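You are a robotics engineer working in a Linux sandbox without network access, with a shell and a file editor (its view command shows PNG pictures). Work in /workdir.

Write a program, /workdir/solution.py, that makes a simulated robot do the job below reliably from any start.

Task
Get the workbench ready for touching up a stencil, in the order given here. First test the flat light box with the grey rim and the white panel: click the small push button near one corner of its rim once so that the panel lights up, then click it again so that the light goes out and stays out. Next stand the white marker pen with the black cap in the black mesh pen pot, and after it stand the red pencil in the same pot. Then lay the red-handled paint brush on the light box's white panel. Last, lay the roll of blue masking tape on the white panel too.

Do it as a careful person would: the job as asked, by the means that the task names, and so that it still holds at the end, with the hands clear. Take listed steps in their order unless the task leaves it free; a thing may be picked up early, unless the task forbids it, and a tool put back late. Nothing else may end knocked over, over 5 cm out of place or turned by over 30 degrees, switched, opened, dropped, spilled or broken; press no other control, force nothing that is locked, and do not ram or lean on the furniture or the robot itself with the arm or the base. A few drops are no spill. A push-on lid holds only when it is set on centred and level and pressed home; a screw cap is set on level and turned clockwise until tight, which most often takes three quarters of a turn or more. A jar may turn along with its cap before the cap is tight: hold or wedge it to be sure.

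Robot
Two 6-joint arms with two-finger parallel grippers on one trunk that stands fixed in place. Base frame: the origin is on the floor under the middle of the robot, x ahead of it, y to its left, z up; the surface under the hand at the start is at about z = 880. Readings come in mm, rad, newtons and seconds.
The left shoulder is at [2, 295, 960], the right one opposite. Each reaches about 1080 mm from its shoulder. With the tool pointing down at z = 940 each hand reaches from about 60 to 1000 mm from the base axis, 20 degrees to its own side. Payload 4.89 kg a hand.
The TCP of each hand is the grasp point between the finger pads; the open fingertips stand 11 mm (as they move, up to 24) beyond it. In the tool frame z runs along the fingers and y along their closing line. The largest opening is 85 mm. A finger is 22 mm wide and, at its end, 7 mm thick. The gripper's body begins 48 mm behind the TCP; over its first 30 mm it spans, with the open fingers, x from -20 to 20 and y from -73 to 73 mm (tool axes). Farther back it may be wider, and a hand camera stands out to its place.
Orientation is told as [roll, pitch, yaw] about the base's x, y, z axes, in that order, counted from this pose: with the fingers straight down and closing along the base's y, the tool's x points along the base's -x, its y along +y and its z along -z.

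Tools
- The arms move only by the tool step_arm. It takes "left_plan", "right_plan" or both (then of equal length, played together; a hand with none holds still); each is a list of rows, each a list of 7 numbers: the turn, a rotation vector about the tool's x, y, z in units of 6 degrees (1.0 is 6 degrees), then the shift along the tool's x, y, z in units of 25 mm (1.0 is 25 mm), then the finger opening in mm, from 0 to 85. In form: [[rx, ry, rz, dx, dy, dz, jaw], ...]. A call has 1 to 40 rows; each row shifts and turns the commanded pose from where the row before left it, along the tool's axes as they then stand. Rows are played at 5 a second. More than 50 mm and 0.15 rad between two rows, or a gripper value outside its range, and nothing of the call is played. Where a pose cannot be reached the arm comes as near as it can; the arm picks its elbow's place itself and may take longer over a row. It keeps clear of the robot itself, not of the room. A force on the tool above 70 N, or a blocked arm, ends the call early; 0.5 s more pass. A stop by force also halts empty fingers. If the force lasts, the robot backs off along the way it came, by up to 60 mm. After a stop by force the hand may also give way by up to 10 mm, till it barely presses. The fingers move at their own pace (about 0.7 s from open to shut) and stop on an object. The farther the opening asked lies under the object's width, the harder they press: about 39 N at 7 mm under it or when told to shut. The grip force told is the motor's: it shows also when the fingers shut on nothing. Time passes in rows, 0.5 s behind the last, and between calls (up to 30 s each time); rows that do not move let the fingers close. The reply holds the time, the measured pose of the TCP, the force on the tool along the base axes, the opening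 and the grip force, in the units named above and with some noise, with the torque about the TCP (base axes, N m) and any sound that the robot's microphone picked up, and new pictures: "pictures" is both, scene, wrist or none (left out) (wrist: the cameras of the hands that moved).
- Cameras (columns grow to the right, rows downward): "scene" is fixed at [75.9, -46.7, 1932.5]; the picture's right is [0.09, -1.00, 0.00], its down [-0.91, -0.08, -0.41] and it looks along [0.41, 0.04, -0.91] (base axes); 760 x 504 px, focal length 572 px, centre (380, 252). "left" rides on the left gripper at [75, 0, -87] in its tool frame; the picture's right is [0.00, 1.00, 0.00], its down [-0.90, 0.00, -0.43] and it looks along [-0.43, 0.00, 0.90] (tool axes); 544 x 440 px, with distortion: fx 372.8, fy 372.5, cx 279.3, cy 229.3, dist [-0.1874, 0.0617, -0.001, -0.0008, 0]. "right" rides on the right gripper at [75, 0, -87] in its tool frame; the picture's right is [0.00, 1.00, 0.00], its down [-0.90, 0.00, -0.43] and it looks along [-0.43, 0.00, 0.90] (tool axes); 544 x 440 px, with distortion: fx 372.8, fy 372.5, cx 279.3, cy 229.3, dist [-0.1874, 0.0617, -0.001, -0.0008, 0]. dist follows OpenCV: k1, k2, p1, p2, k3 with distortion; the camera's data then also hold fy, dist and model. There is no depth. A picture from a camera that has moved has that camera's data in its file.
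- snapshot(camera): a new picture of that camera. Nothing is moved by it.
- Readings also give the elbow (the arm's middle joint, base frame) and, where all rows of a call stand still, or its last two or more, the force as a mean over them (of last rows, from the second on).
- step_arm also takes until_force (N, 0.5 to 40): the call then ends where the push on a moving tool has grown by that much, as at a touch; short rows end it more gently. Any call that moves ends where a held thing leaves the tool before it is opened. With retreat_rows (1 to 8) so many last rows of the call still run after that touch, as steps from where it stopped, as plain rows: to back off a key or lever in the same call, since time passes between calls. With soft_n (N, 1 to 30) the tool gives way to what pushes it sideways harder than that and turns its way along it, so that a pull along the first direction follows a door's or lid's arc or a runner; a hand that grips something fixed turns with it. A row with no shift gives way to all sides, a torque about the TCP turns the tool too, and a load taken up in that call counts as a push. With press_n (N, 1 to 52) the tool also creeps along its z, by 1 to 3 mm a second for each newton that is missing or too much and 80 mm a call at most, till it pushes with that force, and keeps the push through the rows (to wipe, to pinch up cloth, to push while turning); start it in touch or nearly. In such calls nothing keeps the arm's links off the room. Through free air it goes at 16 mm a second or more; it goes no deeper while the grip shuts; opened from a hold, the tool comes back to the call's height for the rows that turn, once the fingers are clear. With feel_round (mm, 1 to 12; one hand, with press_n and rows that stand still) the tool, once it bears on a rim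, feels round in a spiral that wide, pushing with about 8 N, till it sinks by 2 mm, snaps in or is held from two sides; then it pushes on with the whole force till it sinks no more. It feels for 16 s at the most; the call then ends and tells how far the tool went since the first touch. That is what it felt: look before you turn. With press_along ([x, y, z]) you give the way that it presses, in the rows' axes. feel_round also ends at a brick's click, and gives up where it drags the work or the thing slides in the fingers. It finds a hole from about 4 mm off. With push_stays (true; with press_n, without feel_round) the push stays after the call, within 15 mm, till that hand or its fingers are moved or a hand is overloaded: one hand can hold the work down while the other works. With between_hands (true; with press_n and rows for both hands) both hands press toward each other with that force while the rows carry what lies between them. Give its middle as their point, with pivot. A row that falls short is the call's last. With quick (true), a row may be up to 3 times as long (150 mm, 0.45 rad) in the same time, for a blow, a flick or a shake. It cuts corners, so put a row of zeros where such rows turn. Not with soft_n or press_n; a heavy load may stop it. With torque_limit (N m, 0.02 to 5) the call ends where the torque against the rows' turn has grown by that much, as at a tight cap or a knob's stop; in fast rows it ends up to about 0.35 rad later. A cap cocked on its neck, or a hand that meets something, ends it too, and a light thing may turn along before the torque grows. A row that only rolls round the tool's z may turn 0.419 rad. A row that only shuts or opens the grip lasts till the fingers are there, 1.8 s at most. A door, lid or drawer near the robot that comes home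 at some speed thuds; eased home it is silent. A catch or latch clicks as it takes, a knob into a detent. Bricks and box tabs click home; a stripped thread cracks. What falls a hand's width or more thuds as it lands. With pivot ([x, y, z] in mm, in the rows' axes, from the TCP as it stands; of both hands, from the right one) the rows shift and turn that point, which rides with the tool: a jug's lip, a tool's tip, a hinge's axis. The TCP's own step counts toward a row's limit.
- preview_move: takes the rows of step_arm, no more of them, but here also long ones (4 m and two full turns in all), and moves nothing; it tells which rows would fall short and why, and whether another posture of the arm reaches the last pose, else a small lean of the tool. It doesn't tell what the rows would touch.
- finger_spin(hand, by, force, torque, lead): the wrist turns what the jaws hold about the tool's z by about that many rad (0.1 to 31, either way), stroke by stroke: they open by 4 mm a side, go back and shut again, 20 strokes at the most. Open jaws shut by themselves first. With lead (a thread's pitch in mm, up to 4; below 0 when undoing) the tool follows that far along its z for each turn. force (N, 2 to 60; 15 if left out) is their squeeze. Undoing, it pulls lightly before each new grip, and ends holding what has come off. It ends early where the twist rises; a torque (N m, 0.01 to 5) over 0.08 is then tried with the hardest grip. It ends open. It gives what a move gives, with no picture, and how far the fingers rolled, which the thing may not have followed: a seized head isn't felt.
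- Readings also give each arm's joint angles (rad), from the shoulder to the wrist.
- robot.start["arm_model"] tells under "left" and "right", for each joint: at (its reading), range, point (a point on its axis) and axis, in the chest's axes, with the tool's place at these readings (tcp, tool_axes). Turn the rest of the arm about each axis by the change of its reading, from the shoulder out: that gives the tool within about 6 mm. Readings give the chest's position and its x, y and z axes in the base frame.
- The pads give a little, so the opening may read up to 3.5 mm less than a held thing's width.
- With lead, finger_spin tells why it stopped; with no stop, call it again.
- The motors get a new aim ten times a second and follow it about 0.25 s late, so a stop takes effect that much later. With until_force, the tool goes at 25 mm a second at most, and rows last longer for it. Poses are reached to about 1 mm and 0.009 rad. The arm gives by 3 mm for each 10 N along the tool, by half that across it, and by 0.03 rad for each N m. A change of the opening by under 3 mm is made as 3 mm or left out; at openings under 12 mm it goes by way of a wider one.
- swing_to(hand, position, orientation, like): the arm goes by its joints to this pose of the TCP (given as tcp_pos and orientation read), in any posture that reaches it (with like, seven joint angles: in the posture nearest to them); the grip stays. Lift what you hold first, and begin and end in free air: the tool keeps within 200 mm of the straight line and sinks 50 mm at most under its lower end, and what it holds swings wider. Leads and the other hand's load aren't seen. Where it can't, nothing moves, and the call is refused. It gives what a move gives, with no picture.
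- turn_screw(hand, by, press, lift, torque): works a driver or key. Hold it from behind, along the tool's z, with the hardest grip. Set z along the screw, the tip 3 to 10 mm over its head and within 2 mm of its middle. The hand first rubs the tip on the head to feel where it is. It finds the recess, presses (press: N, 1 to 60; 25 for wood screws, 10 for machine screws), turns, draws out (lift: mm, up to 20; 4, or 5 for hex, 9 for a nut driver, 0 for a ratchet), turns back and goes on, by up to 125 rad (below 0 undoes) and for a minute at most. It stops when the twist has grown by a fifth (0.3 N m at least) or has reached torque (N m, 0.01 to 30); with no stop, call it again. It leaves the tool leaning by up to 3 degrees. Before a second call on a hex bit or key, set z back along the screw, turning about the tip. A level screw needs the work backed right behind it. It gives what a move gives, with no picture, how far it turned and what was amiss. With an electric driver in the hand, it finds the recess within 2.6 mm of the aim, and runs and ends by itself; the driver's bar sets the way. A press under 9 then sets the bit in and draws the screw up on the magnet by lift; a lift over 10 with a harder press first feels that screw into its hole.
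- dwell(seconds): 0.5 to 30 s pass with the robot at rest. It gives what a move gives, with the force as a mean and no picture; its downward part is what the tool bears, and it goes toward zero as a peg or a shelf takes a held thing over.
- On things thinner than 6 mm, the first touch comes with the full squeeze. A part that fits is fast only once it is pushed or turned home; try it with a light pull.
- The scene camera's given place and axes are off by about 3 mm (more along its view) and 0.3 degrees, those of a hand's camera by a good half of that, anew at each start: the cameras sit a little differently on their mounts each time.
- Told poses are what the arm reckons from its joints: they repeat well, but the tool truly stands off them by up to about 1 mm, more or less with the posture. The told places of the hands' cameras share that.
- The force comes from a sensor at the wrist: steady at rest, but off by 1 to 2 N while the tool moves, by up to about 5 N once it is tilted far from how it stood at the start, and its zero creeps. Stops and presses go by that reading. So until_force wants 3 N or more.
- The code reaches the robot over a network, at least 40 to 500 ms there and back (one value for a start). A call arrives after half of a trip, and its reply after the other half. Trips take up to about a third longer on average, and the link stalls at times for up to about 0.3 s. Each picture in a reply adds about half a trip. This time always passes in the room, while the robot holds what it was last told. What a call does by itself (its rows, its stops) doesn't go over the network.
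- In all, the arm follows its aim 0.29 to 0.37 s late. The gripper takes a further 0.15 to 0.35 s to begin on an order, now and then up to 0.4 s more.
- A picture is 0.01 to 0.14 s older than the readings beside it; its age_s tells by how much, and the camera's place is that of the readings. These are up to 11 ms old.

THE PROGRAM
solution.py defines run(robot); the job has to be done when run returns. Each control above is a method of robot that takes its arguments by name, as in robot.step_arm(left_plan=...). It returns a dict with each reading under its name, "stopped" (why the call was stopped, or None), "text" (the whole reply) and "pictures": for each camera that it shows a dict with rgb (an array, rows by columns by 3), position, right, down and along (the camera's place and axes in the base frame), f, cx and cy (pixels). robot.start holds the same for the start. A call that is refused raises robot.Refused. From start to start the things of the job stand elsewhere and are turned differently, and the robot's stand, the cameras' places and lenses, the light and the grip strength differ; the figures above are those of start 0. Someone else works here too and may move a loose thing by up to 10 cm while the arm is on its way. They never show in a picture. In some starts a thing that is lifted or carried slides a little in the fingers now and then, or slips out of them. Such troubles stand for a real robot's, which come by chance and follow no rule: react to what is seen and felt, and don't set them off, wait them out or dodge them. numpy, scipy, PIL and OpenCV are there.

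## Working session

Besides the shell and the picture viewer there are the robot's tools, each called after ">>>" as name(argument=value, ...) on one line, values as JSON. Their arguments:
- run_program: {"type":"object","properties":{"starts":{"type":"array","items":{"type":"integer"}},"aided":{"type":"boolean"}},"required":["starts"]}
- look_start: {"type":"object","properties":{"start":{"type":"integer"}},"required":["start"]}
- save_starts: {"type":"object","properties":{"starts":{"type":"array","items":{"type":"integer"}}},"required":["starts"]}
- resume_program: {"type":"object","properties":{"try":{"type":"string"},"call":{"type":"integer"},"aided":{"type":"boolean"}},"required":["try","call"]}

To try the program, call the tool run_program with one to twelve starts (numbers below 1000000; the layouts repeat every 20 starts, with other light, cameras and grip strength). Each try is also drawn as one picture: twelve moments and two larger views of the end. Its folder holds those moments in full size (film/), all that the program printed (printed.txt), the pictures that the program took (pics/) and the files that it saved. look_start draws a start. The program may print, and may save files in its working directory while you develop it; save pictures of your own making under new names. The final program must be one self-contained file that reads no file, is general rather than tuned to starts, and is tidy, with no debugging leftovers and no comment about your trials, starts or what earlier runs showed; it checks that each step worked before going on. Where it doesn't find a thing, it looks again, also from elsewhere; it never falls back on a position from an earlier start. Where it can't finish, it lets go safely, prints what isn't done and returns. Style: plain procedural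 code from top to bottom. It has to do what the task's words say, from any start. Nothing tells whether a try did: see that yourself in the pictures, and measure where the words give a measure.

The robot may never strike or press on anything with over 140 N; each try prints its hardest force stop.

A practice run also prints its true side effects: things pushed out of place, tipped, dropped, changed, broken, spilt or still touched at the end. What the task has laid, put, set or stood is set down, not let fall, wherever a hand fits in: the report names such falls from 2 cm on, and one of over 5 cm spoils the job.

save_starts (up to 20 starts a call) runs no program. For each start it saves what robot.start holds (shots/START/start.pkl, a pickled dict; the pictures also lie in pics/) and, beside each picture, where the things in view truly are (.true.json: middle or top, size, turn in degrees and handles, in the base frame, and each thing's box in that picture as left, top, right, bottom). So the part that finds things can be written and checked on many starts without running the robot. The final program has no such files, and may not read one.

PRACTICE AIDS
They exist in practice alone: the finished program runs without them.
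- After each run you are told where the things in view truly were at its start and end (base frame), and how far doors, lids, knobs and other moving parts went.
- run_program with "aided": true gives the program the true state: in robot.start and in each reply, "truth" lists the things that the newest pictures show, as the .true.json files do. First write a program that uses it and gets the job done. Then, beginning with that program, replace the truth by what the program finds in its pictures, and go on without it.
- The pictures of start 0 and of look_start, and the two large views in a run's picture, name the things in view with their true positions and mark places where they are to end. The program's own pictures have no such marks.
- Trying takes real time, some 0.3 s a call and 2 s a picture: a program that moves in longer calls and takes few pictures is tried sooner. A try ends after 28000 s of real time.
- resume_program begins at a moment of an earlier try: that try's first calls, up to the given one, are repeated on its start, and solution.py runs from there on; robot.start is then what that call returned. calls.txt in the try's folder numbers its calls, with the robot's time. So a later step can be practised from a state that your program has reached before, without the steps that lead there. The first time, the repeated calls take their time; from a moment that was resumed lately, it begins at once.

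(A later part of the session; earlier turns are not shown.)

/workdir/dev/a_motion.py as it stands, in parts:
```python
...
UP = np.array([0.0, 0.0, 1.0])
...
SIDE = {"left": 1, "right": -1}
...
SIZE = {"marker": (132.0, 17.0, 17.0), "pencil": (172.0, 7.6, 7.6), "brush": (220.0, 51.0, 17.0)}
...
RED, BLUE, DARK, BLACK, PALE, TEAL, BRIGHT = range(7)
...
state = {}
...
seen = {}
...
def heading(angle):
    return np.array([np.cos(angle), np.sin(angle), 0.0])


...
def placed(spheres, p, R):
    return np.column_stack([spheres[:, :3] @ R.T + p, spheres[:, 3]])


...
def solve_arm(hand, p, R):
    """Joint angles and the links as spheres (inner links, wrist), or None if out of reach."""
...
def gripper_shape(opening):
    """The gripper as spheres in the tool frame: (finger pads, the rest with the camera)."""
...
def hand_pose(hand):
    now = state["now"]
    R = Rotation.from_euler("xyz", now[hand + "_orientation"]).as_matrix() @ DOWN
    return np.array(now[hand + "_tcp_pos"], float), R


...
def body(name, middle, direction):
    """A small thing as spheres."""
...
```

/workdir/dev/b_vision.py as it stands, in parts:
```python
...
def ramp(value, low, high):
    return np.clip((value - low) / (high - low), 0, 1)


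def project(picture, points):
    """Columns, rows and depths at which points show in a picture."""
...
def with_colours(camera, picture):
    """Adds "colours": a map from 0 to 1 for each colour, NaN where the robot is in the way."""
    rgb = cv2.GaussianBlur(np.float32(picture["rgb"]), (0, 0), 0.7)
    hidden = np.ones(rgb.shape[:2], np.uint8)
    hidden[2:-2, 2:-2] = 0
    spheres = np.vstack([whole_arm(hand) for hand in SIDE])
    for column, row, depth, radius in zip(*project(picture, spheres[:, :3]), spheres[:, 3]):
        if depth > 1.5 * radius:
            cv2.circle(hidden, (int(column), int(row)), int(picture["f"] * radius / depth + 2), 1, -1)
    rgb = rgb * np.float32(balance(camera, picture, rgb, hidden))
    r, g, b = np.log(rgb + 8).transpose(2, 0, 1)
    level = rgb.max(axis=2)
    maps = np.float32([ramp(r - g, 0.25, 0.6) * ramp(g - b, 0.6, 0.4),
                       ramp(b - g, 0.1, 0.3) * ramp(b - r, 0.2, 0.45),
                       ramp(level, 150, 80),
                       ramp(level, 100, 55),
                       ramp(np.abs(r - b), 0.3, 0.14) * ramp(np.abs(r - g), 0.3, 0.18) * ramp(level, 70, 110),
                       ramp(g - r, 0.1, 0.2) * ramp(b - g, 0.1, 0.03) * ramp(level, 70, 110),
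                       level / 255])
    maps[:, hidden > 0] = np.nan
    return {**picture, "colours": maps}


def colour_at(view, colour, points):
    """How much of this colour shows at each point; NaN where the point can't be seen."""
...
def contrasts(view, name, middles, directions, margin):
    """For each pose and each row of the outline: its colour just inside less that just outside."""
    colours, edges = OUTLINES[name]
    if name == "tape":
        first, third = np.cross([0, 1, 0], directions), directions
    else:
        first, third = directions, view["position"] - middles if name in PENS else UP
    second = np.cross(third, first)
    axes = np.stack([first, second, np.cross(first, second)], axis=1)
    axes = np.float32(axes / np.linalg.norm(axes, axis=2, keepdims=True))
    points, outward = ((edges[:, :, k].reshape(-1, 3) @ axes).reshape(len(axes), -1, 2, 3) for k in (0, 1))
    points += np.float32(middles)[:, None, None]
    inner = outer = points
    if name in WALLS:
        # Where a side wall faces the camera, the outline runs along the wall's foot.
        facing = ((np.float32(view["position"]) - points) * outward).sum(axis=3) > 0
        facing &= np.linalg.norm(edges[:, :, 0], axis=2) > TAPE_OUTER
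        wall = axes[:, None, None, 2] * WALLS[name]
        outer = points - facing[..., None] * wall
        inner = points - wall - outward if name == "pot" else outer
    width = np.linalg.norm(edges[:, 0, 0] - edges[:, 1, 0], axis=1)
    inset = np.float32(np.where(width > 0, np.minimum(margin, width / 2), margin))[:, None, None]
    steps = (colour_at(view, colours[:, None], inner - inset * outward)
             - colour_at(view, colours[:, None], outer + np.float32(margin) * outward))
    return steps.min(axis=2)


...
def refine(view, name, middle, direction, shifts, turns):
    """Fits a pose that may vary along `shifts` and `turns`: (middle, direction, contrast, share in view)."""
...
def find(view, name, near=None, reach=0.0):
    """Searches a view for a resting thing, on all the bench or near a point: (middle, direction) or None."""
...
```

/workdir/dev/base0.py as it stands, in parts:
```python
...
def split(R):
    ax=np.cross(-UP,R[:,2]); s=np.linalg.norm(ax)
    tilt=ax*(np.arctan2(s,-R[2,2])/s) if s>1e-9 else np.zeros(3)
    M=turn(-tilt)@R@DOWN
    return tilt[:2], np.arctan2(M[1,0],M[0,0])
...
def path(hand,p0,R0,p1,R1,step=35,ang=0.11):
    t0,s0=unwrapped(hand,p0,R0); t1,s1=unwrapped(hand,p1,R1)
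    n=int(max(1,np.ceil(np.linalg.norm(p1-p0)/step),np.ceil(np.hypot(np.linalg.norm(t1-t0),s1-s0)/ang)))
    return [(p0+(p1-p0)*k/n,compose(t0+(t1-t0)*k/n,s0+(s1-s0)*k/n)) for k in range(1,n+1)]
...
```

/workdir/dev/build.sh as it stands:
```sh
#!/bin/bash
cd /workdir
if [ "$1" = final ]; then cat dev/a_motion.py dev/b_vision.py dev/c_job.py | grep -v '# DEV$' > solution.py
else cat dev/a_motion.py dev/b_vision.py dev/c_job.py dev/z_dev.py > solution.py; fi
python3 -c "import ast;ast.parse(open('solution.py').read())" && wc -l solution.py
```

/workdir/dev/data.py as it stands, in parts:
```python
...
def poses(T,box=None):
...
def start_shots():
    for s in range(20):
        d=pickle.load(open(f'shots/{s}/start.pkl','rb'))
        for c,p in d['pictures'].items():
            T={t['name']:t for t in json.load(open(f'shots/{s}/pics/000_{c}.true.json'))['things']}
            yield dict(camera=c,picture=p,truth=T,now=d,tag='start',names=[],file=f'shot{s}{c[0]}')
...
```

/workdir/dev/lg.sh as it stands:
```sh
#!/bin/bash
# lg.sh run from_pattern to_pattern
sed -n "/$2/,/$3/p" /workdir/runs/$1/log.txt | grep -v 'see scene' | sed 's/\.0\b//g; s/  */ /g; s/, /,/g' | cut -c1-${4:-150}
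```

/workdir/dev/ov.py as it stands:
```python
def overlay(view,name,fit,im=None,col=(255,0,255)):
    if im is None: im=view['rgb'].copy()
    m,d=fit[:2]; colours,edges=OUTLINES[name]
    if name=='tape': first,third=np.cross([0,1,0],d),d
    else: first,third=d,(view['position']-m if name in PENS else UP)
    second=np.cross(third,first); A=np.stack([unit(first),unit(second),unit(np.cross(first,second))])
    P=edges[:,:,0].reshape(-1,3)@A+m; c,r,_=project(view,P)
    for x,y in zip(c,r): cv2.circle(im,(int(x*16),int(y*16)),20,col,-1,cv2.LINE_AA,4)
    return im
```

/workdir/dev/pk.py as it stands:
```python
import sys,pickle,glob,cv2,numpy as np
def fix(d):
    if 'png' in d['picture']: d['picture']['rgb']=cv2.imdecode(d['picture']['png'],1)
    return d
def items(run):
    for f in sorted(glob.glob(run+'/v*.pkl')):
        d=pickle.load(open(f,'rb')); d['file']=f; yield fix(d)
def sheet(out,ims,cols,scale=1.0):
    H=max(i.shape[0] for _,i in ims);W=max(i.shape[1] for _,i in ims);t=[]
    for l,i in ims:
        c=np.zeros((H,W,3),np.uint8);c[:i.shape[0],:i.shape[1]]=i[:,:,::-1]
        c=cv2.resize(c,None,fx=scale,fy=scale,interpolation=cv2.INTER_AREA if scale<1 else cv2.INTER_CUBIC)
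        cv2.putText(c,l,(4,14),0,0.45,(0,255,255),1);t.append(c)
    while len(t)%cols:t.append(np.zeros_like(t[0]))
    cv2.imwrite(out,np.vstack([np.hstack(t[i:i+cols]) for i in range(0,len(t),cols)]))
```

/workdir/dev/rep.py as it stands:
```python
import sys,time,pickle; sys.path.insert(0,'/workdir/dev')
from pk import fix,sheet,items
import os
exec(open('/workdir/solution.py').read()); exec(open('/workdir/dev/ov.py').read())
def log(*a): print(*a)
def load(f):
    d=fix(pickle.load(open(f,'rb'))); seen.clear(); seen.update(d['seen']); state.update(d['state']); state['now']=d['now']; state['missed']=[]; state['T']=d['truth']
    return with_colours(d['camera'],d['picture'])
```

View /workdir/tmp_sheet.png

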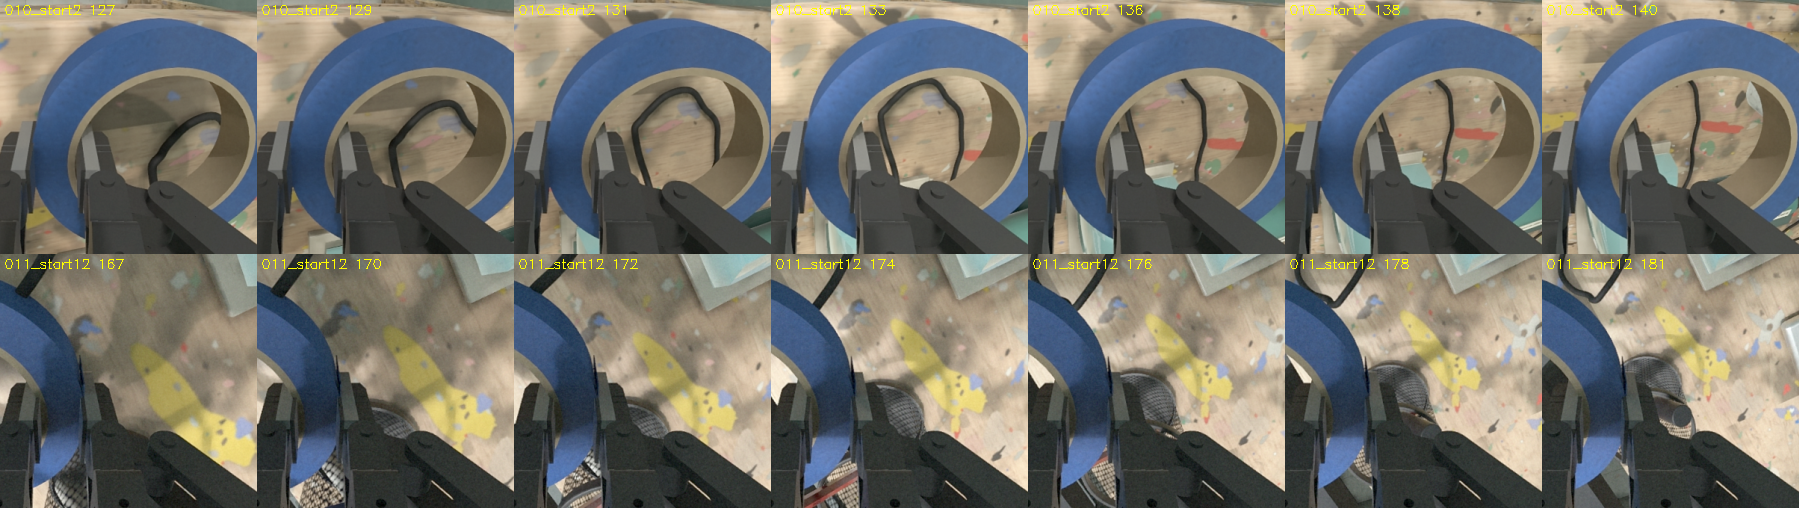

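```bash
cd /workdir && dev/lg.sh 009_start4 'STEP pencil' 'STEP final' 130 | grep -v '^PIC' | sed -n '4,22p'; grep 'see scene pencil' runs/009_start4/log.txt | tail -3; echo; dev/lg.sh 009_start12 'STEP marker' 'STEP brush' 140 | grep -v '^PIC' | grep -E 'pot|STEP|release|stopped|grasp|held|standing|LOST' | cut -c1-130 | sed 's/np.float64//'
```

```text
 route right 14 18.6 [29,104] 1130
 t101 r [ 419.2 -346.1 1131.2] err [-0.8 -1.1 1.2] F [0.3,0.8,-0.1] jaw 38.8 0 
grasp pencil right [ 419.4 -149.8 907.2] [-0.31 -0.39 -0.87] [-0.54 -0.68 0.5 ] 27.6
 route right 12 47.9 [104,68] 1120
 t106 r [ 449.7 -110. 990.9] err [-0.7 0.5 -2.9] F [-0.5,0.6,0.5] jaw 28 0 
 t107 r [ 450.8 -110.8 994.2] err [ 0.4 -0.3 0.4] F [-0.7,1.2,0.5] jaw 28 0 
 see right pencil (0.5,1) ([387,-194,884],[-0.63,-0.77,0]) ERR [-2. -1. -0.] tilt 0/90
grasp pencil right [ 424.4 -149.1 907.2] [-0.32 -0.39 -0.87] [-0.55 -0.67 0.5 ] 27.6
 t109 r [ 455.4 -110.8 994.1] err [-0.6 -0.4 0.3] F [-0.8,1,0.3] jaw 28 0 
 t114 r [ 426.8 -145.9 914.6] err [-0.1 0.1 0.5] F [-0.3,1.1,0.9] jaw 28 0 
 see right pencil low (0.52,0.58) ([356,-233,884],[0.62,0.79,0]) ERR [-33. -40. -0.] tilt 0/90
 t117 r [ 456.1 -110.8 993.9] err [ 0.1 -0.4 0.1] F [-0.6,1.2,0.2] jaw 28 0.1 
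 see right pencil (0.8,0.53) ([340,-254,884],[0.61,0.79,0]) ERR [-49. -61. -0.] tilt 0/90
grasp pencil right [ 375.4 -207.8 907.2] [-0.31 -0.4 -0.87] [-0.53 -0.68 0.5 ] 27.6
 route right 3 49.1 [67,74] 994
 t119 r [ 405.6 -168. 994.3] err [-0.5 0.3 0.5] F [-0.3,1.5,0.3] jaw 28 0.1 
 see right pencil (0.38,1) None 
 route right 11 55.9 [74,104] 1130
 t122 r [ 421.9 -345.2 1130.4] err [ 1.9 -0.2 0.4] F [-0.4,0.9,0] jaw 28 0 
    see scene pencil  (0.73, 1.0) ([383.0, -196.0, 884.0], [-0.62, -0.79, 0.0]) ERR [-6. -3. -0.] tilt 0/90
    see scene pencil  (0.74, 1.0) ([383.0, -196.0, 884.0], [-0.62, -0.79, 0.0]) ERR [-6. -3. -0.] tilt 0/90
    see scene pencil  (0.73, 1.0) ([383.0, -196.0, 884.0], [-0.62, -0.79, 0.0]) ERR [-6. -3. -0.] tilt 0/90

STEP marker
grasp marker right [492.3 3. 907.2] [-0.34 -0. -0.94] [-0.94 -0. 0.34] 37
grasp marker right [490.9 5.1 907.3] [-0.42 -0. -0.91] [-0.91 -0. 0.42] 37
release (array([363.57786421,79.1706381 ,991.93104973]),(10.3607594147016))
 see left pot (0.57,1) ([366,85,880],[1,0,0]) ERR [-1. 4.] tilt 0/90
 see left marker held (0.89,0.56) ([372,79,1067],[0.21,0.01,0.98]) ERR [-2. -0. -7.] tilt 12/12
release (array([ 364.63760596,86.33307105,1000.46763732]),(12.099013954299913))
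 t84 r [364.4 86. 992.9] err [-0.2 -0.3 4.4] F [1.9,-0.4,0.4] jaw 16.7 30.7 stopped in row 29 (right hand): the force on the tool 
 see left pot in -7.6 (0.43,0.67) None 
 see left pot (0.59,1) ([365,87,880],[1,0,0]) ERR [-2. 6.] tilt 0/90
 see left marker held (0.91,0.5) ([371,84,1068],[0.21,0,0.98]) ERR [ -3. -2. -15.] tilt 12/12
release (array([ 367.46003525,93.50125593,1007.96889925]),(14.374225092542122))
 see left pot in -10.6 (0.38,0.67) None 
 see left pot (0.56,1) ([365,87,880],[1,0,0]) ERR [-2. 6.] tilt 0/90
 see left marker held (0.77,0.56) ([376,93,1084],[0.21,0,0.98]) ERR [-1. -1. -7.] tilt 12/12
release (array([373.9385283 ,92.57744588,999.75566857]),(6.013903675267894))
 t122 r [372.8 91.8 992.8] err [-1.1 -0.8 5. ] F [2.1,-0.7,0.7] jaw 16.7 31 stopped in row 29 (right hand): the force on the tool 
 see left pot in -7 (0.4,0.67) None 
 see left pot (0.58,1) ([365,88,880],[1,0,0]) ERR [-2. 7.] tilt 0/90
 see left marker held (0.91,0.56) ([382,93,1078],[0.2,0.01,0.98]) ERR [-3. 1. -4.] tilt 11/11
release (array([374.44695025,82.24097751,997.11923147]),(4.433703499430488))
 t141 r [375.7 82.4 992.8] err [1.3 0.2 7.7] F [1.8,0,0.6] jaw 16.7 30.9 stopped in row 26 (right hand): the force on the tool cha
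 see left pot in -4.3 (0.42,0.47) None 
 see left pot (0.59,1) ([366,85,880],[1,0,0]) ERR [-1. 4.] tilt 0/90
 see left marker held (0.74,0.5) ([382,81,1072],[0.22,-0.05,0.97]) ERR [-2. 1. -8.] tilt 12/13
release (array([ 364.97450816,84.90371935,1001.44799518]),(13.357092303807853))
 t161 r [365.4 84.7 992.7] err [ 0.4 -0.2 3.3] F [1.9,-0.5,0.6] jaw 16.7 30.6 stopped in row 29 (right hand): the force on the too
 see left pot in -8.6 (0.46,0.67) ([372,88,880],[1,0,0]) ERR [5. 7.] tilt 0/90
 see left pot (0.69,0.57) ([330,-32,880],[1,0,0]) ERR [ -37. -113.] tilt 0/90
 see left marker standing (0.5,0.22) None 
 see left pot (0.43,1) None 
 see left pot (0.48,1) None 
 see left pot (0.7,1) ([366,81,880],[1,0,0]) ERR [-1. -0.] tilt 0/90
 see left marker standing (0.77,1) ([382,82,960],[0.12,-0.02,0.99]) ERR [-3. -2. 10.] tilt 19/7
STEP pencil
grasp pencil right [ 424.5 -123.9 907.2] [ 0.12 -0.49 -0.87] [ 0.2 -0.84 0.5 ] 27.6
grasp pencil right [ 423.3 -123.9 907.2] [ 0.11 -0.49 -0.87] [ 0.19 -0.85 0.5 ] 27.6
 t206 r [ 423.3 -123.2 906. ] err [-0.2 0. 3.9] F [-0.3,0.3,1.6] jaw 28.1 0.1 stopped in row 5 (right hand): the force on the tool
release (array([ 350.06040806,75.54258343,1033.11007211]),(12.178097335706813))
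 see left pot (0.66,1) ([365,80,880],[1,0,0]) ERR [-2. -1.] tilt 0/90
 see left marker standing (0.78,1) ([387,82,958],[-0.11,-0.01,0.99]) ERR [ 3. -2. 8.] tilt 19/6
 see left pencil held (1,0.74) ([345,83,1117],[0.11,-0.18,-0.98]) ERR [ 0. -1. -3.] tilt 78/12
release (array([ 351.94281271,79.74649775,1036.30826966]),(12.791786514736142))
 t234 r [ 352.1 79.6 1031.5] err [ 0.2 -0.1 7.2] F [0.2,0.4,2.5] jaw 7.6 30.7 stopped in row 26 (right hand): the force on the too
 see left pot in -4.8 (0.85,0.73) ([365,79,880],[1,0,0]) ERR [-2. -2.] tilt 0/90
 see left pot (0.75,1) ([364,80,880],[1,0,0]) ERR [-3. -1.] tilt 0/90
 see left pencil standing (0.87,1) ([357,99,959],[0.43,-0.34,-0.84]) ERR [-0. 6. 4.] tilt 56/33
STEP brush
```

```bash
cd /workdir && dev/build.sh >/dev/null; grep -B1 -E 'see right pencil' runs/009_start4/log.txt | grep PIC | head -5| tr '\n' ' '; grep -B1 -E 'see left pot' runs/009_start12/log.txt | grep PIC | tr '\n' ' '; cat > /tmp/o.py <<'EOF'
exec(open('/workdir/dev/rep.py').read())
import re
def pics(run,pat):
    out=[];n=None
    for l in open('runs/%s/log.txt'%run):
        if l.startswith('PIC'): n=int(l.split()[1])
        if re.search(pat,l): out.append(n)
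    return out
ims=[]
def cm(v,c): return np.uint8(np.dstack([np.nan_to_num(v['colours'][c],nan=0.3)]*2+[np.nan_to_num(v['colours'][c],nan=0.6)])*255)
ns=pics('009_start4','see right pencil')
for n in ns[-4:][:2]:
    v=load('runs/009_start4/v%03d.pkl'%n); ims+= [('4/%d'%n,v['rgb']),('red',cm(v,RED))]
ns=pics('009_start12','see left pot')
for n in (ns[0],ns[1],ns[10],ns[11]):
    v=load('runs/009_start12/v%03d.pkl'%n); ims+= [('12/%d'%n,v['rgb']),('dark',cm(v,DARK))]
sheet('tmp_sheet.png',ims,4,0.85)
EOF
python3 /tmp/o.py
```

```text
PIC 13 right PIC 14 right PIC 15 right PIC 16 right PIC 9 left PIC 10 left PIC 11 left PIC 12 left PIC 13 left PIC 14 left PIC 15 left PIC 16 left PIC 17 left PIC 18 left PIC 19 left PIC 20 left PIC 21 left PIC 23 left PIC 28 left PIC 29 left PIC 30 left 
```

View /workdir/tmp_sheet.png

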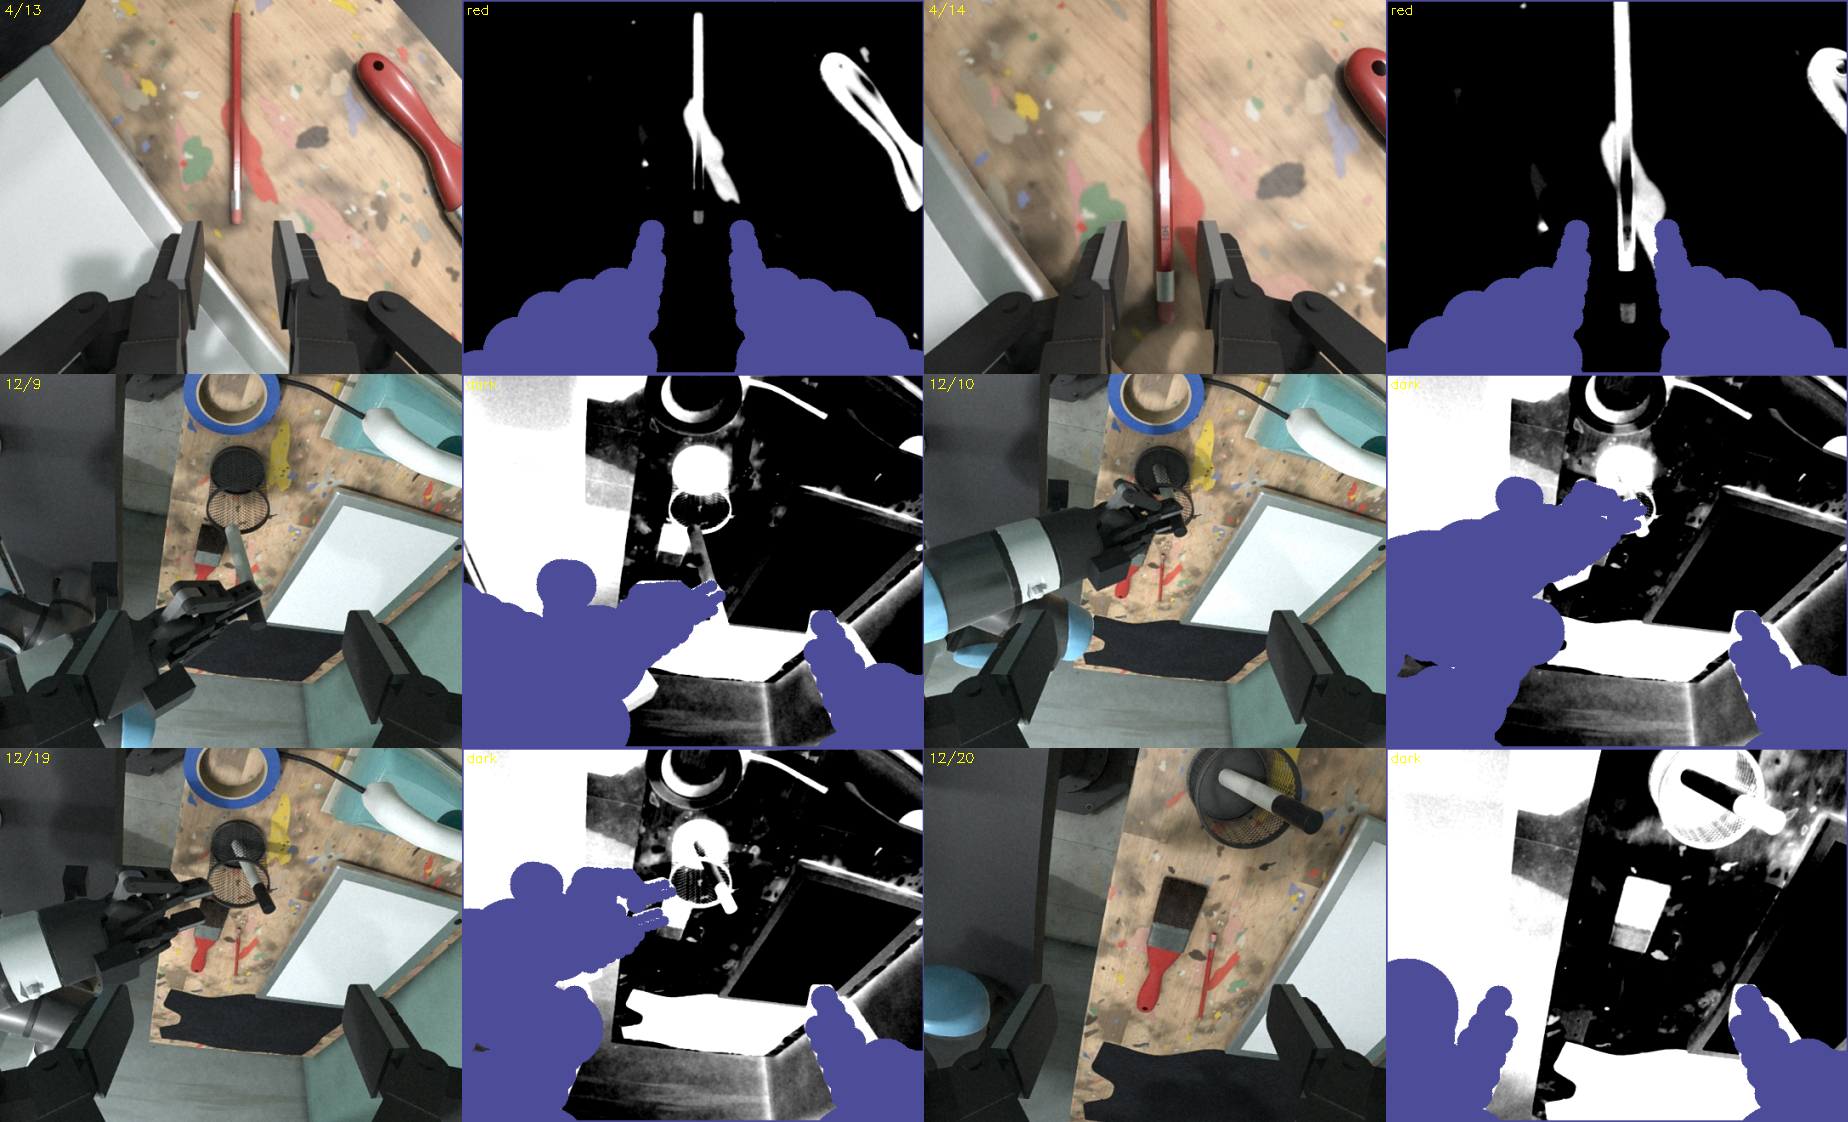

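```bash
cd /workdir && cat dev/t_vis.py dev/data.py; python3 - <<'EOF'
import sys; sys.path.insert(0,'dev')
from pk import *
last=None
for d in items('runs/009_start12'):
    t=d['truth'].get('pen pot')
    if t and t['centre']!=last: last=t['centre']; print(d['file'],d['camera'],last,d['now']['time'],d['now']['left_tcp_pos'],d['now']['right_tcp_pos'])
EOF
```

```text
import sys,time,itertools; sys.path.insert(0,'dev')
from data import *
exec(open('dev/a_motion.py').read()); exec(open('dev/b_vision.py').read())
names=sys.argv[2].split(','); mode=sys.argv[1]
src={'start':lambda:(d for d in start_shots() if d['camera']=='scene'),
     'startw':lambda:(d for d in start_shots() if d['camera']!='scene'),
     'rest':lambda:(d for d in run_shots() if d['camera']=='scene' and d['tag'] is None and d['file'][-3:] in('001','006','007')),
     'wrist':lambda:(d for d in run_shots() if d['camera']!='scene' and d['tag'] is None and d['names'])}[mode]
for n in names:
  print('==',n); T=0;N=0;G=[];B=[]
  for d in src():
    P=poses(d['truth']); state['now']=d['now']; seen.clear()
    if 'box' in P and n!='box': seen['box']=P['box']
    if 'box' in P: P['button']=(P['box'][0]+[140,165,2],heading(0))
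    if mode=='wrist' and d['names'][0]!={'button':'box'}.get(n,n): continue
    if mode=='startw' and n not in P: continue
    state['tint']={d['camera']:np.ones(3)}; v=with_colours(d['camera'],d['picture']); t=time.time(); state['fits']=[]
    r=find(v,n,*((P[n][0]+[7,-5,0],40 if n=='button' else 120) if n in P and (mode=='wrist' or n=='button') else ())); T+=time.time()-t;N+=1
    F=state['fits']
    if n in P:
        good=[f for f in F if np.linalg.norm((f[0]-P[n][0])[:2])<20]; bad=[f for f in F if np.linalg.norm((f[0]-P[n][0])[:2])>=40 and (n not in SIZE or abs(np.cross(f[0]-P[n][0],P[n][1])[2])>12)]
    else: good=[];bad=F
    k=lambda f:(f[2]-.15)*f[3]
    o=d['file']+(' ok ' if r is not None and n in P and np.linalg.norm((r[0]-P[n][0])[:2])<20 else ' -- ' if r is None else ' WRONG ')
    if good:
        f=max(good,key=k); o+='e%s a%.1f c%.2f s%.2f'%((f[0]-P[n][0]).round(1)[:3 if n=='tape' else 2],np.degrees(np.arccos(np.clip(f[1]@P[n][1],-1,1))),f[2],f[3])
    if bad: f=max(bad,key=k); o+=' |x%.2f %.2f'%(f[2],f[3])
    if len(sys.argv)>3 or ' ok ' not in o: print(o)
    if good: G.append([np.linalg.norm((max(good,key=k)[0]-P[n][0])[:2]),np.degrees(np.arccos(np.clip(max(good,key=k)[1]@P[n][1],-1,1))),*max(good,key=k)[2:]])
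    if bad and max(bad,key=k)[3]>0.4: f=max(bad,key=k); B.append((round(float(f[2]),2),round(float(f[3]),2),d['file'],(f[0]-P['box'][0])[:2].round().tolist() if 'box' in P else None))
  G=np.array(G); print('N',N,'time %.2f'%(T/max(N,1)),'err',np.percentile(G[:,0],[50,100]).round(1),'ang',np.percentile(G[:,1],[50,100]).round(1),'contrast',np.sort(G[:,2])[[0,1,2,len(G)//2]].round(2),'share',G[:,3].min().round(2))
  print('  false',sorted(B)[::-1][:5])
"""All stored pictures with the true poses of the things in them."""
import sys,pickle,glob,json,os,numpy as np
from pk import *
def H(a): return np.array([np.cos(np.radians(a)),np.sin(np.radians(a)),0])
def poses(T,box=None):
    o={}; c=lambda n:np.array(T[n]['centre'],float)
    if 'light box power button' in T: o['box']=(c('light box power button')+[-140,-165,0],H(0))
    elif 'light box top' in T: o['box']=(np.array(T['light box top']['top'])+[9,0,0],H(0))
    if 'pen pot' in T: o['pot']=(c('pen pot'),H(0))
    if 'iron' in T: o['iron']=(c('iron'),H(T['iron']['yaw']+180))
    if 'black marker' in T and T['black marker']['tilt']>80:
        d=H(T['black marker']['yaw']-90)
        if 'marker cap' in T: d=c('marker cap')-c('black marker'); d/=np.linalg.norm(d)
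        o['marker']=(c('black marker')+4*d,d)
    for k,n in (('pencil','pencil'),('brush','paint brush')):
        if n in T and abs(T[n]['tilt'])<8: o[k]=(c(n),H(T[n]['yaw']))
    if 'masking tape' in T:
        a=np.radians(T['masking tape']['tilt']); o['tape']=(c('masking tape'),np.sin(a)*H(-80)+np.cos(a)*np.array([0,0,1]))
    return o
def start_shots():
    for s in range(20):
        d=pickle.load(open(f'shots/{s}/start.pkl','rb'))
        for c,p in d['pictures'].items():
            T={t['name']:t for t in json.load(open(f'shots/{s}/pics/000_{c}.true.json'))['things']}
            yield dict(camera=c,picture=p,truth=T,now=d,tag='start',names=[],file=f'shot{s}{c[0]}')
def run_shots(runs=(3,5,8,10,13,18),prefix='004'):
    for s in runs:
        for d in items(f'runs/{prefix}_start{s}'):
            d['file']=f"{s}:{d['file'][-7:-4]}"; yield d
runs/009_start12/v001.pkl scene [367.0, 81.0, 929.0] 4.9 [420.1, 344.8, 1130.4] [419.6, -345.1, 1130.3]
runs/009_start12/v042.pkl left [363.0, 86.0, 931.0] 306.4 [369.8, 175.7, 920.5] [420.8, -345.3, 1129.8]
runs/009_start12/v043.pkl left [351.0, 90.0, 929.0] 323.6 [374.0, 157.9, 1006.9] [421.0, -345.1, 1129.9]
```

```bash
cd /workdir && cat > /tmp/o.py <<'EOF'
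exec(open('/workdir/dev/rep.py').read())
for n in (30,38,41,42):
    v=load('runs/009_start12/v%03d.pkl'%n); T=state['T']
    print(n,[{k:T[m][k] for k in ('centre','yaw','tilt')} for m in ('pencil','black marker') if m in T])
print(seen['pencil'],seen['marker'],T['pencil'])
p,R=hand_pose('left'); print(p,R.round(2))
pads,rest=gripper_shape(38); S=placed(np.vstack([pads,rest]),p,R); W=solve_arm('left',p,R)[2]
for nm in ('pencil','marker'):
    B=body(nm,*seen[nm])
    for tag,A in (('grip',S),('wrist',W)):
        D=cdist(A[:,:3],B[:,:3])-A[:,3:]-B[:,3]; i,j=np.unravel_index(D.argmin(),D.shape); print(nm,tag,D.min().round(1),(R.T@(A[i,:3]-p)).round(),A[i,3],B[j].round())
ims=[(str(n),load('runs/009_start12/v%03d.pkl'%n)['rgb']) for n in (30,41,42)]
v=load('runs/009_start12/v038.pkl'); c,r,_=project(v,np.array([[367.,81,930]])); c,r=int(c[0]),int(r[0]); ims.append(('38',cv2.resize(v['rgb'][r-55:r+55,c-68:c+68],None,fx=4,fy=4,interpolation=cv2.INTER_CUBIC)))
sheet('tmp_sheet.png',ims,4,0.85)
EOF
python3 /tmp/o.py
```

```text
30 [{'centre': [357.0, 93.0, 955.0], 'yaw': -55.0, 'tilt': 56}, {'centre': [384.0, 84.0, 945.0], 'yaw': 4.0, 'tilt': 18}]
38 [{'centre': [357.0, 93.0, 955.0], 'yaw': -55.0, 'tilt': 56}, {'centre': [384.0, 84.0, 945.0], 'yaw': 4.0, 'tilt': 18}]
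41 [{'centre': [357.0, 93.0, 955.0], 'yaw': -55.0, 'tilt': 56}, {'centre': [384.0, 84.0, 945.0], 'yaw': 4.0, 'tilt': 18}]
42 [{'centre': [352.0, 99.0, 956.0], 'yaw': -54.0, 'tilt': 53}, {'centre': [378.0, 92.0, 948.0], 'yaw': 4.0, 'tilt': 16}]
(array([356.62503586,  98.52890052, 958.77509938]), array([ 0.43147347, -0.33549367, -0.83742143])) (array([386.19207968,  81.88954767, 958.27926839]), array([-0.10855845, -0.00866922,  0.99405227])) {'name': 'pencil', 'centre': [352.0, 99.0, 956.0], 'size': [172.0, 8.0, 8.0], 'yaw': -54.0, 'tilt': 53, 'foot_top_z': [887.0, 1025.0]}
[369.8 175.7 920.5] [[ 0.5   0.87 -0.04]
 [ 0.86 -0.48  0.2 ]
 [ 0.15 -0.13 -0.98]]
pencil grip 14.7 [  -0.    0. -108.] 40.0 [ 325.  123. 1020.    4.]
pencil wrist 21.2 [  -0.    0. -147.] 44.0 [ 321.  126. 1028.    4.]
marker grip 25.6 [  -0.    0. -108.] 40.0 [ 380.   81. 1015.    8.]
marker wrist 29.3 [  -0.    0. -147.] 44.0 [ 380.   81. 1015.    8.]
```

View /workdir/tmp_sheet.png

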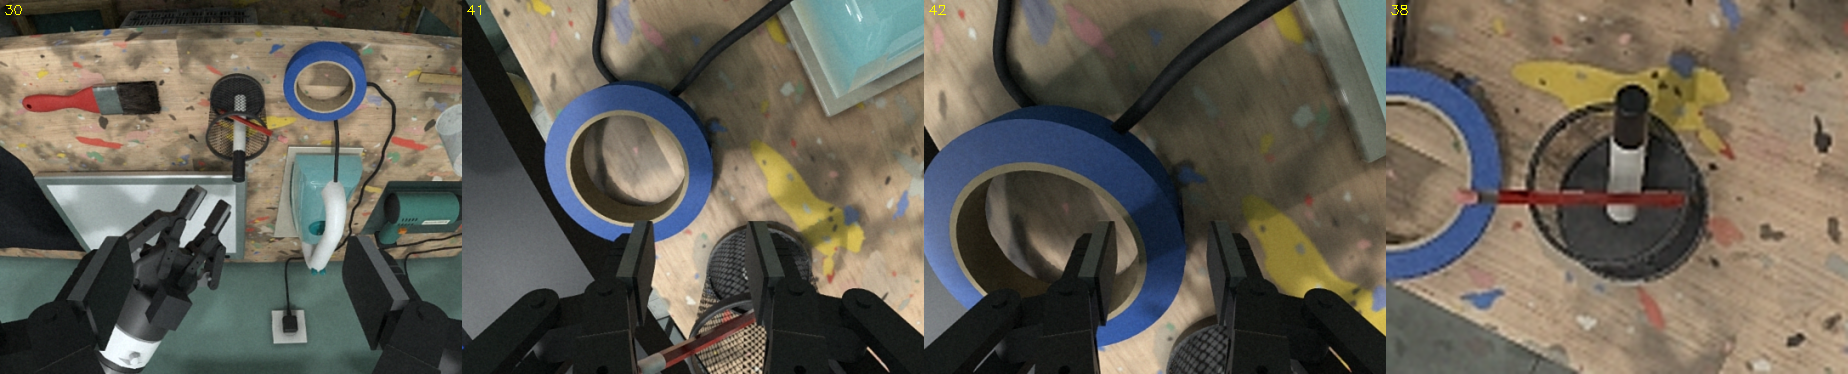

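```bash
cd /workdir && cat > dev/t2.py <<'EOF'
"""t2.py mode names runs-glob [v]: replays find() on logged pictures. mode: scene | wrist | start"""
import sys,time,glob; sys.path.insert(0,'dev')
from data import *
from multiprocessing import Pool
cv2.setNumThreads(1)
exec(open('dev/a_motion.py').read()); exec(open(os.environ.get('V','dev/b_vision.py')).read())
mode,names,runs=sys.argv[1],sys.argv[2].split(','),sys.argv[3].split(',')
def parked(d): return all(abs(abs(d['now'][h+'_tcp_pos'][1])-345)<15 for h in SIDE)
def one(a):
    d,n=a
    if isinstance(d,str): f=d; d=fix(pickle.load(open(f,'rb'))); d['file']=f[5:8]+'_'+f.split('start')[1][:-4].replace('/v',':')
    if (d['camera']=='scene')!=(mode!='wrist'): return
    P=poses(d['truth']); state['now']=d['now']; seen.clear(); S=d.get('state',{'held':{},'standing':[],'tint':{d['camera']:np.ones(3)}})
    state.update(S)
    if n in S['standing'] or any(h and h['name']==n for h in S['held'].values()): return
    seen.update({k:v for k,v in {**d.get('seen',{}),**P}.items() if k in('box','brush') and k!=n})
    if 'box' in P: P['button']=(P['box'][0]+[140,165,2],heading(0))
    near=()
    if mode=='wrist':
        if n not in P: return
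        c,r,z=project(d['picture'],P[n][0][None])
        if not(30<c[0]<510 and 30<r[0]<330 and 0<z[0]<(330 if n in SIZE or n in('tape','button') else 520)): return
        near=(P[n][0]+[7,-5,0],45 if n=='button' else 130)
    elif mode=='scene' and not parked(d): return
    v=with_colours(d['camera'],d['picture']); state['fits']=[]; t=time.time()
    r=find(v,n,*near); F=state['fits']; k=lambda f:(f[2]-.15)*f[3]
    err=lambda f:np.linalg.norm((f[0]-P[n][0])[:2]) if n in P else 999
    good=[f for f in F if err(f)<20]; bad=[f for f in F if err(f)>=30 and f[3]>.4 and (n not in SIZE or n not in P or abs(np.cross(f[0]-P[n][0],P[n][1])[2])>12)]
    g=max(good,key=k) if good else None; b=max(bad,key=k) if bad else None
    res='ok' if r is not None and err(r)<20 else '--' if r is None else 'WRONG%.0f'%err(r)
    return d['file'],res,g and (err(g),np.degrees(np.arccos(np.clip(abs(g[1]@P[n][1]),0,1))),g[2],g[3]),b and (round(float(b[2]),2),round(float(b[3]),2)),time.time()-t,n in P
src=[d for d in start_shots()] if mode=='start' else sorted(f for r in runs for f in glob.glob('runs/%s*/v*.pkl'%r))
for n in names:
    with Pool(2) as pool: R=[r for r in pool.map(one,[(d,n) for d in src],4) if r]
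    G=np.array([r[2] for r in R if r[2]])
    print('==',n,'N',len(R),'t%.1f'%np.mean([r[4] for r in R]),'err',np.percentile(G[:,0],[50,90,100]).round(1),'ang',np.percentile(G[:,1],[50,100]).round(1),'contrast',np.percentile(G[:,2],[0,5,20,50]).round(2))
    print('   bad',' '.join('%s %s%s;'%(r[0],r[1],'(%.2f %.2f)'%r[2][2:] if r[2] else '') for r in R if r[1]!='ok' and (r[5] or r[1]!='--'))[:700])
    print('   worst',[(r[0],round(float(r[2][0]),1)) for r in sorted((r for r in R if r[2]),key=lambda r:-r[2][0])[:3]],'false',[(r[0],*r[3]) for r in sorted((r for r in R if r[3]),key=lambda r:-r[3][0])[:4]])
EOF
time python3 dev/t2.py wrist pot,pencil 007,009; time python3 dev/t2.py scene pot,pencil 007,009
python3 - <<'EOF'
import pickle,numpy as np
print([tuple(int(x) for x in pickle.load(open(f'shots/{s}/start.pkl','rb'))['pictures']['scene']['position']) for s in range(20)])
EOF
```

```text
== pot N 97 t0.2 err [ 2.3  8.4 12.5] ang [0. 0.] contrast [0.33 0.47 0.54 0.65]
   bad 007_1:006 --(0.90 0.27); 007_1:010 --(0.60 0.47); 007_1:021 WRONG135(0.88 0.67); 007_18:010 --(0.58 0.67); 007_18:021 --(0.49 1.00); 007_18:023 --(0.49 0.80); 007_18:024 --(0.58 1.00); 009_11:006 --(0.93 0.27); 009_11:010 --(0.54 0.60); 009_11:016 --(0.61 1.00); 009_11:036 --(0.62 1.00); 009_12:009 --(0.57 1.00); 009_12:010 --(0.43 0.67); 009_12:011 --(0.58 1.00); 009_12:012 --(0.33 0.73); 009_12:013 --(0.55 1.00); 009_12:014 --(0.40 0.67); 009_12:015 --(0.58 1.00); 009_12:016 --; 009_12:017 --(0.59 1.00); 009_12:018 --(0.46 0.67); 009_12:019 WRONG119(0.50 0.87); 009_12:020 --(0.44 0.67); 009_12:021 --(0.47 1.00); 009_12:047 --(0.61 0.87); 009_12:049 --(0.58 0.80); 009_2:006 --(0.90 0.30); 0
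   worst [('009_12:012', 12.5), ('009_9:013', 10.2), ('009_6:010', 9.2)] false [('009_12:019', 0.69, 0.57), ('007_1:019', 0.66, 1.0), ('007_1:020', 0.65, 1.0), ('007_1:021', 0.65, 1.0)]
== pencil N 40 t0.3 err [ 1.4  4.6 15.7] ang [0.5 7.4] contrast [0.3  0.39 0.45 0.68]
   bad 009_4:014 WRONG49(0.44 0.79); 009_4:015 WRONG79(0.48 0.95); 009_4:016 --(0.31 1.00); 009_4:018 WRONG76(0.48 1.00); 009_4:019 --; 009_4:021 WRONG76(0.47 1.00); 009_4:024 WRONG75(0.41 1.00); 009_4:025 --; 009_4:027 WRONG76(0.41 1.00); 009_4:028 WRONG50(0.43 1.00); 009_4:029 WRONG63(0.44 1.00); 009_4:030 --(0.30 1.00); 009_4:032 WRONG75; 009_4:034 WRONG76(0.49 1.00); 009_4:035 --;
   worst [('009_4:015', 15.7), ('009_4:030', 13.0), ('009_4:014', 10.5)] false [('009_4:025', 0.5, 0.42), ('009_4:035', 0.49, 0.42), ('007_18:013', 0.37, 1.0)]
== pot N 56 t0.6 err [4.2 6.1 6.9] ang [0. 0.] contrast [0.66 0.68 0.72 0.79]
   bad 
   worst [('009_4:005', 6.9), ('009_4:001', 6.9), ('009_9:005', 6.3)] false [('007_18:001', 0.49, 1.0), ('007_18:005', 0.49, 1.0), ('007_18:012', 0.49, 1.0), ('007_18:016', 0.49, 1.0)]
== pencil N 31 t0.7 err [4.2 6.4 8.7] ang [0.2 1.2] contrast [0.64 0.64 0.73 0.76]
   bad 
   worst [('009_9:001', 8.7), ('009_9:005', 8.7), ('009_9:021', 8.6)] false []
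[(75, -46, 1932), (281, -111, 1932), (121, 120, 1901), (171, -31, 1913), (118, 81, 1906), (136, 38, 1956), (133, -71, 1919), (326, -91, 1963), (313, 5, 2026), (112, 152, 1913), (272, -152, 1937), (303, 51, 1965), (307, -102, 1938), (550, -146, 1976), (250, -109, 1958), (258, 115, 1947), (249, -71, 1917), (160, -18, 1934), (181, 131, 1872), (397, 0, 1988)]
real	0m19.730s
user	0m38.113s
sys	0m0.955s

real	0m32.645s
user	1m3.905s
sys	0m0.950s
```

```bash
cd /workdir && cp dev/b_vision.py dev/b_vision_v1.py && python3 - <<'EOF'
def sub(f,a,b):
    s=open(f).read(); assert s.count(a)==1,(f,a,s.count(a)); open(f,'w').write(s.replace(a,b))
f='dev/b_vision.py'
sub(f,'ramp(r - g, 0.25, 0.6) * ramp(g - b, 0.6, 0.4),','2.4 * ramp(r - g, 0.25, 1.1) * ramp(g - b, 0.6, 0.4),')
sub(f,'ramp(level, 150, 80),','2.2 * ramp(np.log(level + 1), np.log(150), np.log(40)),')
sub(f,'''    steps = (colour_at(view, colours[:, None], inner - inset * outward)
             - colour_at(view, colours[:, None], outer + np.float32(margin) * outward))
    return steps.min(axis=2)
''','''    inside = colour_at(view, colours[:, None], inner - inset * outward)
    if name == "pencil":
        # A highlight may run along its middle.
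        inside = np.maximum(inside, colour_at(view, colours[:, None], inner - outward))
    steps = inside - colour_at(view, colours[:, None], outer + np.float32(margin) * outward)
    return np.clip(steps.min(axis=2), -0.3, 1)
''')
EOF
python3 dev/t2.py wrist pot,pencil 007,009 | cut -c1-420;  python3 dev/t2.py scene pot,pencil 007,009
```

```text
== pot N 97 t0.2 err [2.7 5.6 8.4] ang [0. 0.] contrast [0.61 0.73 0.81 0.87]
   bad 007_1:006 --(0.96 0.27); 009_11:006 --(0.97 0.27); 009_12:049 --(0.61 0.87); 009_2:006 --(0.96 0.30); 009_4:006 --(0.98 0.27); 009_6:006 --(1.00 0.27); 009_6:034 --(0.96 0.30); 009_9:010 --(0.98 0.40); 009_9:012 --(0.82 0.40); 009_9:038 --(0.94 0.30);
   worst [('009_9:012', 8.4), ('007_1:006', 8.4), ('009_12:018', 7.4)] false [('009_9:029', 0.76, 0.73), ('007_1:019', 0.69, 1.0), ('007_1:020', 0.69, 1.0), ('007_1:022', 0.68, 1.0)]
== pencil N 40 t0.4 err [ 1.2  3.1 12. ] ang [0.4 1.3] contrast [0.48 0.59 0.6  0.86]
   bad 009_4:015 WRONG22; 009_4:016 WRONG24; 009_4:018 WRONG24(0.59 1.00); 009_4:019 --; 009_4:021 WRONG24(0.59 1.00); 009_4:022 --; 009_4:024 WRONG24(0.59 1.00); 009_4:025 --; 009_4:027 WRONG24(0.59 1.00); 009_4:029 --(0.48 1.00); 009_4:030 --; 009_4:032 WRONG24(0.60 1.00); 009_4:033 --; 009_4:035 --;
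   worst [('009_4:029', 12.0), ('009_9:006', 3.9), ('009_6:006', 3.2)] false [('009_4:028', 0.7, 0.63), ('009_4:029', 0.7, 0.63), ('009_4:032', 0.67, 0.68), ('009_4:013', 0.65, 0.63)]
== pot N 56 t0.6 err [4.1 6.9 7.4] ang [0. 0.] contrast [0.7  0.72 0.77 0.84]
   bad 
   worst [('009_6:012', 7.4), ('009_4:005', 7.1), ('009_6:020', 7.1)] false [('009_6:005', 0.84, 0.67), ('009_2:001', 0.64, 1.0), ('009_2:005', 0.64, 1.0), ('009_2:012', 0.64, 1.0)]
== pencil N 31 t0.8 err [4.3 6.3 9.3] ang [0.4 0.9] contrast [0.87 0.88 0.9  0.93]
   bad 
   worst [('009_9:005', 9.3), ('009_9:001', 9.2), ('009_9:021', 9.2)] false []
```

```bash
cd /workdir && dev/build.sh > /dev/null && cat > /tmp/o.py <<'EOF'
exec(open('/workdir/dev/rep.py').read())
from data import poses
ims=[]
def cm(v,c,k=2.4): return np.uint8(np.dstack([np.nan_to_num(v['colours'][c]/k,nan=0.3)]*2+[np.nan_to_num(v['colours'][c]/k,nan=0.6)])*255)
np.set_printoptions(linewidth=200)
for n in (18,19):
    v=load('runs/009_start4/v%03d.pkl'%n); P=poses(state['T']); f=find(v,'pencil',P['pencil'][0],130); f=max(state['fits'],key=lambda f:(f[2]-.15)*f[3]); print(f,P['pencil'])
    print(contrasts(v,'pencil',f[0][None],f[1][None],2.5)[0].round(1))
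    g=refine(v,'pencil',P['pencil'][0],P['pencil'][1],[np.cross(UP,P['pencil'][1])],[0.01*np.cross(UP,P['pencil'][1])]); print(g); print(contrasts(v,'pencil',g[0][None],g[1][None],2.5)[0].round(1))
    ims+= [('4/%d'%n,overlay(v,'pencil',g,overlay(v,'pencil',f),(0,255,0))),('red',cm(v,RED))]
for r,n in (('009_start6',5),('009_start2',1),('009_start9',29),('007_start1',19)):
    v=load('runs/%s/v%03d.pkl'%(r,n)); P=poses(state['T']); find(v,'pot',*(() if v['f']>400 else (P['pot'][0],130))); im=v['rgb'].copy()
    for f in state['fits']:
        if f[2]>0.6: overlay(v,'pot',f,im)
    ims.append((r,cv2.resize(im,(544,440))))
sheet('tmp_sheet.png',ims,4,0.85)
EOF
python3 /tmp/o.py
```

```text
(array([ 373.77849007, -211.49797807,  883.8       ]), array([-0.61086679, -0.79173339,  0.        ]), np.float32(0.6776652), np.float64(0.8947368421052632)) (array([ 389., -193.,  884.]), array([-0.61566148, -0.78801075,  0.        ]))
[0.4 0.6 0.2 0.3 1.  1.  1.  1.  1.  1.  1.  1.  0.  nan 0.1 nan 1.  0.  1. ]
(array([ 388.40912094, -192.53835468,  884.        ]), array([-0.61239442, -0.79055239,  0.        ]), np.float32(0.5871227), np.float64(1.0))
[ 0.  -0.3  0.1  0.5  0.4  0.3  0.1  1.   1.   1.   1.   1.   1.   1.   0.   1.   1.   1.   0. ]
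(array([295.019269  , -82.32593642, 883.8       ]), array([ 0.04120509, -0.99915071,  0.        ]), np.float32(0.5804897), np.float64(0.631578947368421)) (array([ 389., -193.,  884.]), array([-0.61566148, -0.78801075,  0.        ]))
[ nan  nan  nan -0.3 -0.   0.5  0.5  0.7  0.6  0.3  0.5  1.   1.   1.   nan  1.   nan  nan  nan]
(array([ 388.44202797, -192.56406447,  884.        ]), array([-0.61227995, -0.79064104,  0.        ]), np.float32(0.6828314), np.float64(1.0))
[ 1.   1.   0.9  0.7  0.4 -0.1 -0.3  0.   0.1  0.6  0.9  0.9  1.   1.   1.   1.   0.7  1.   1. ]
```

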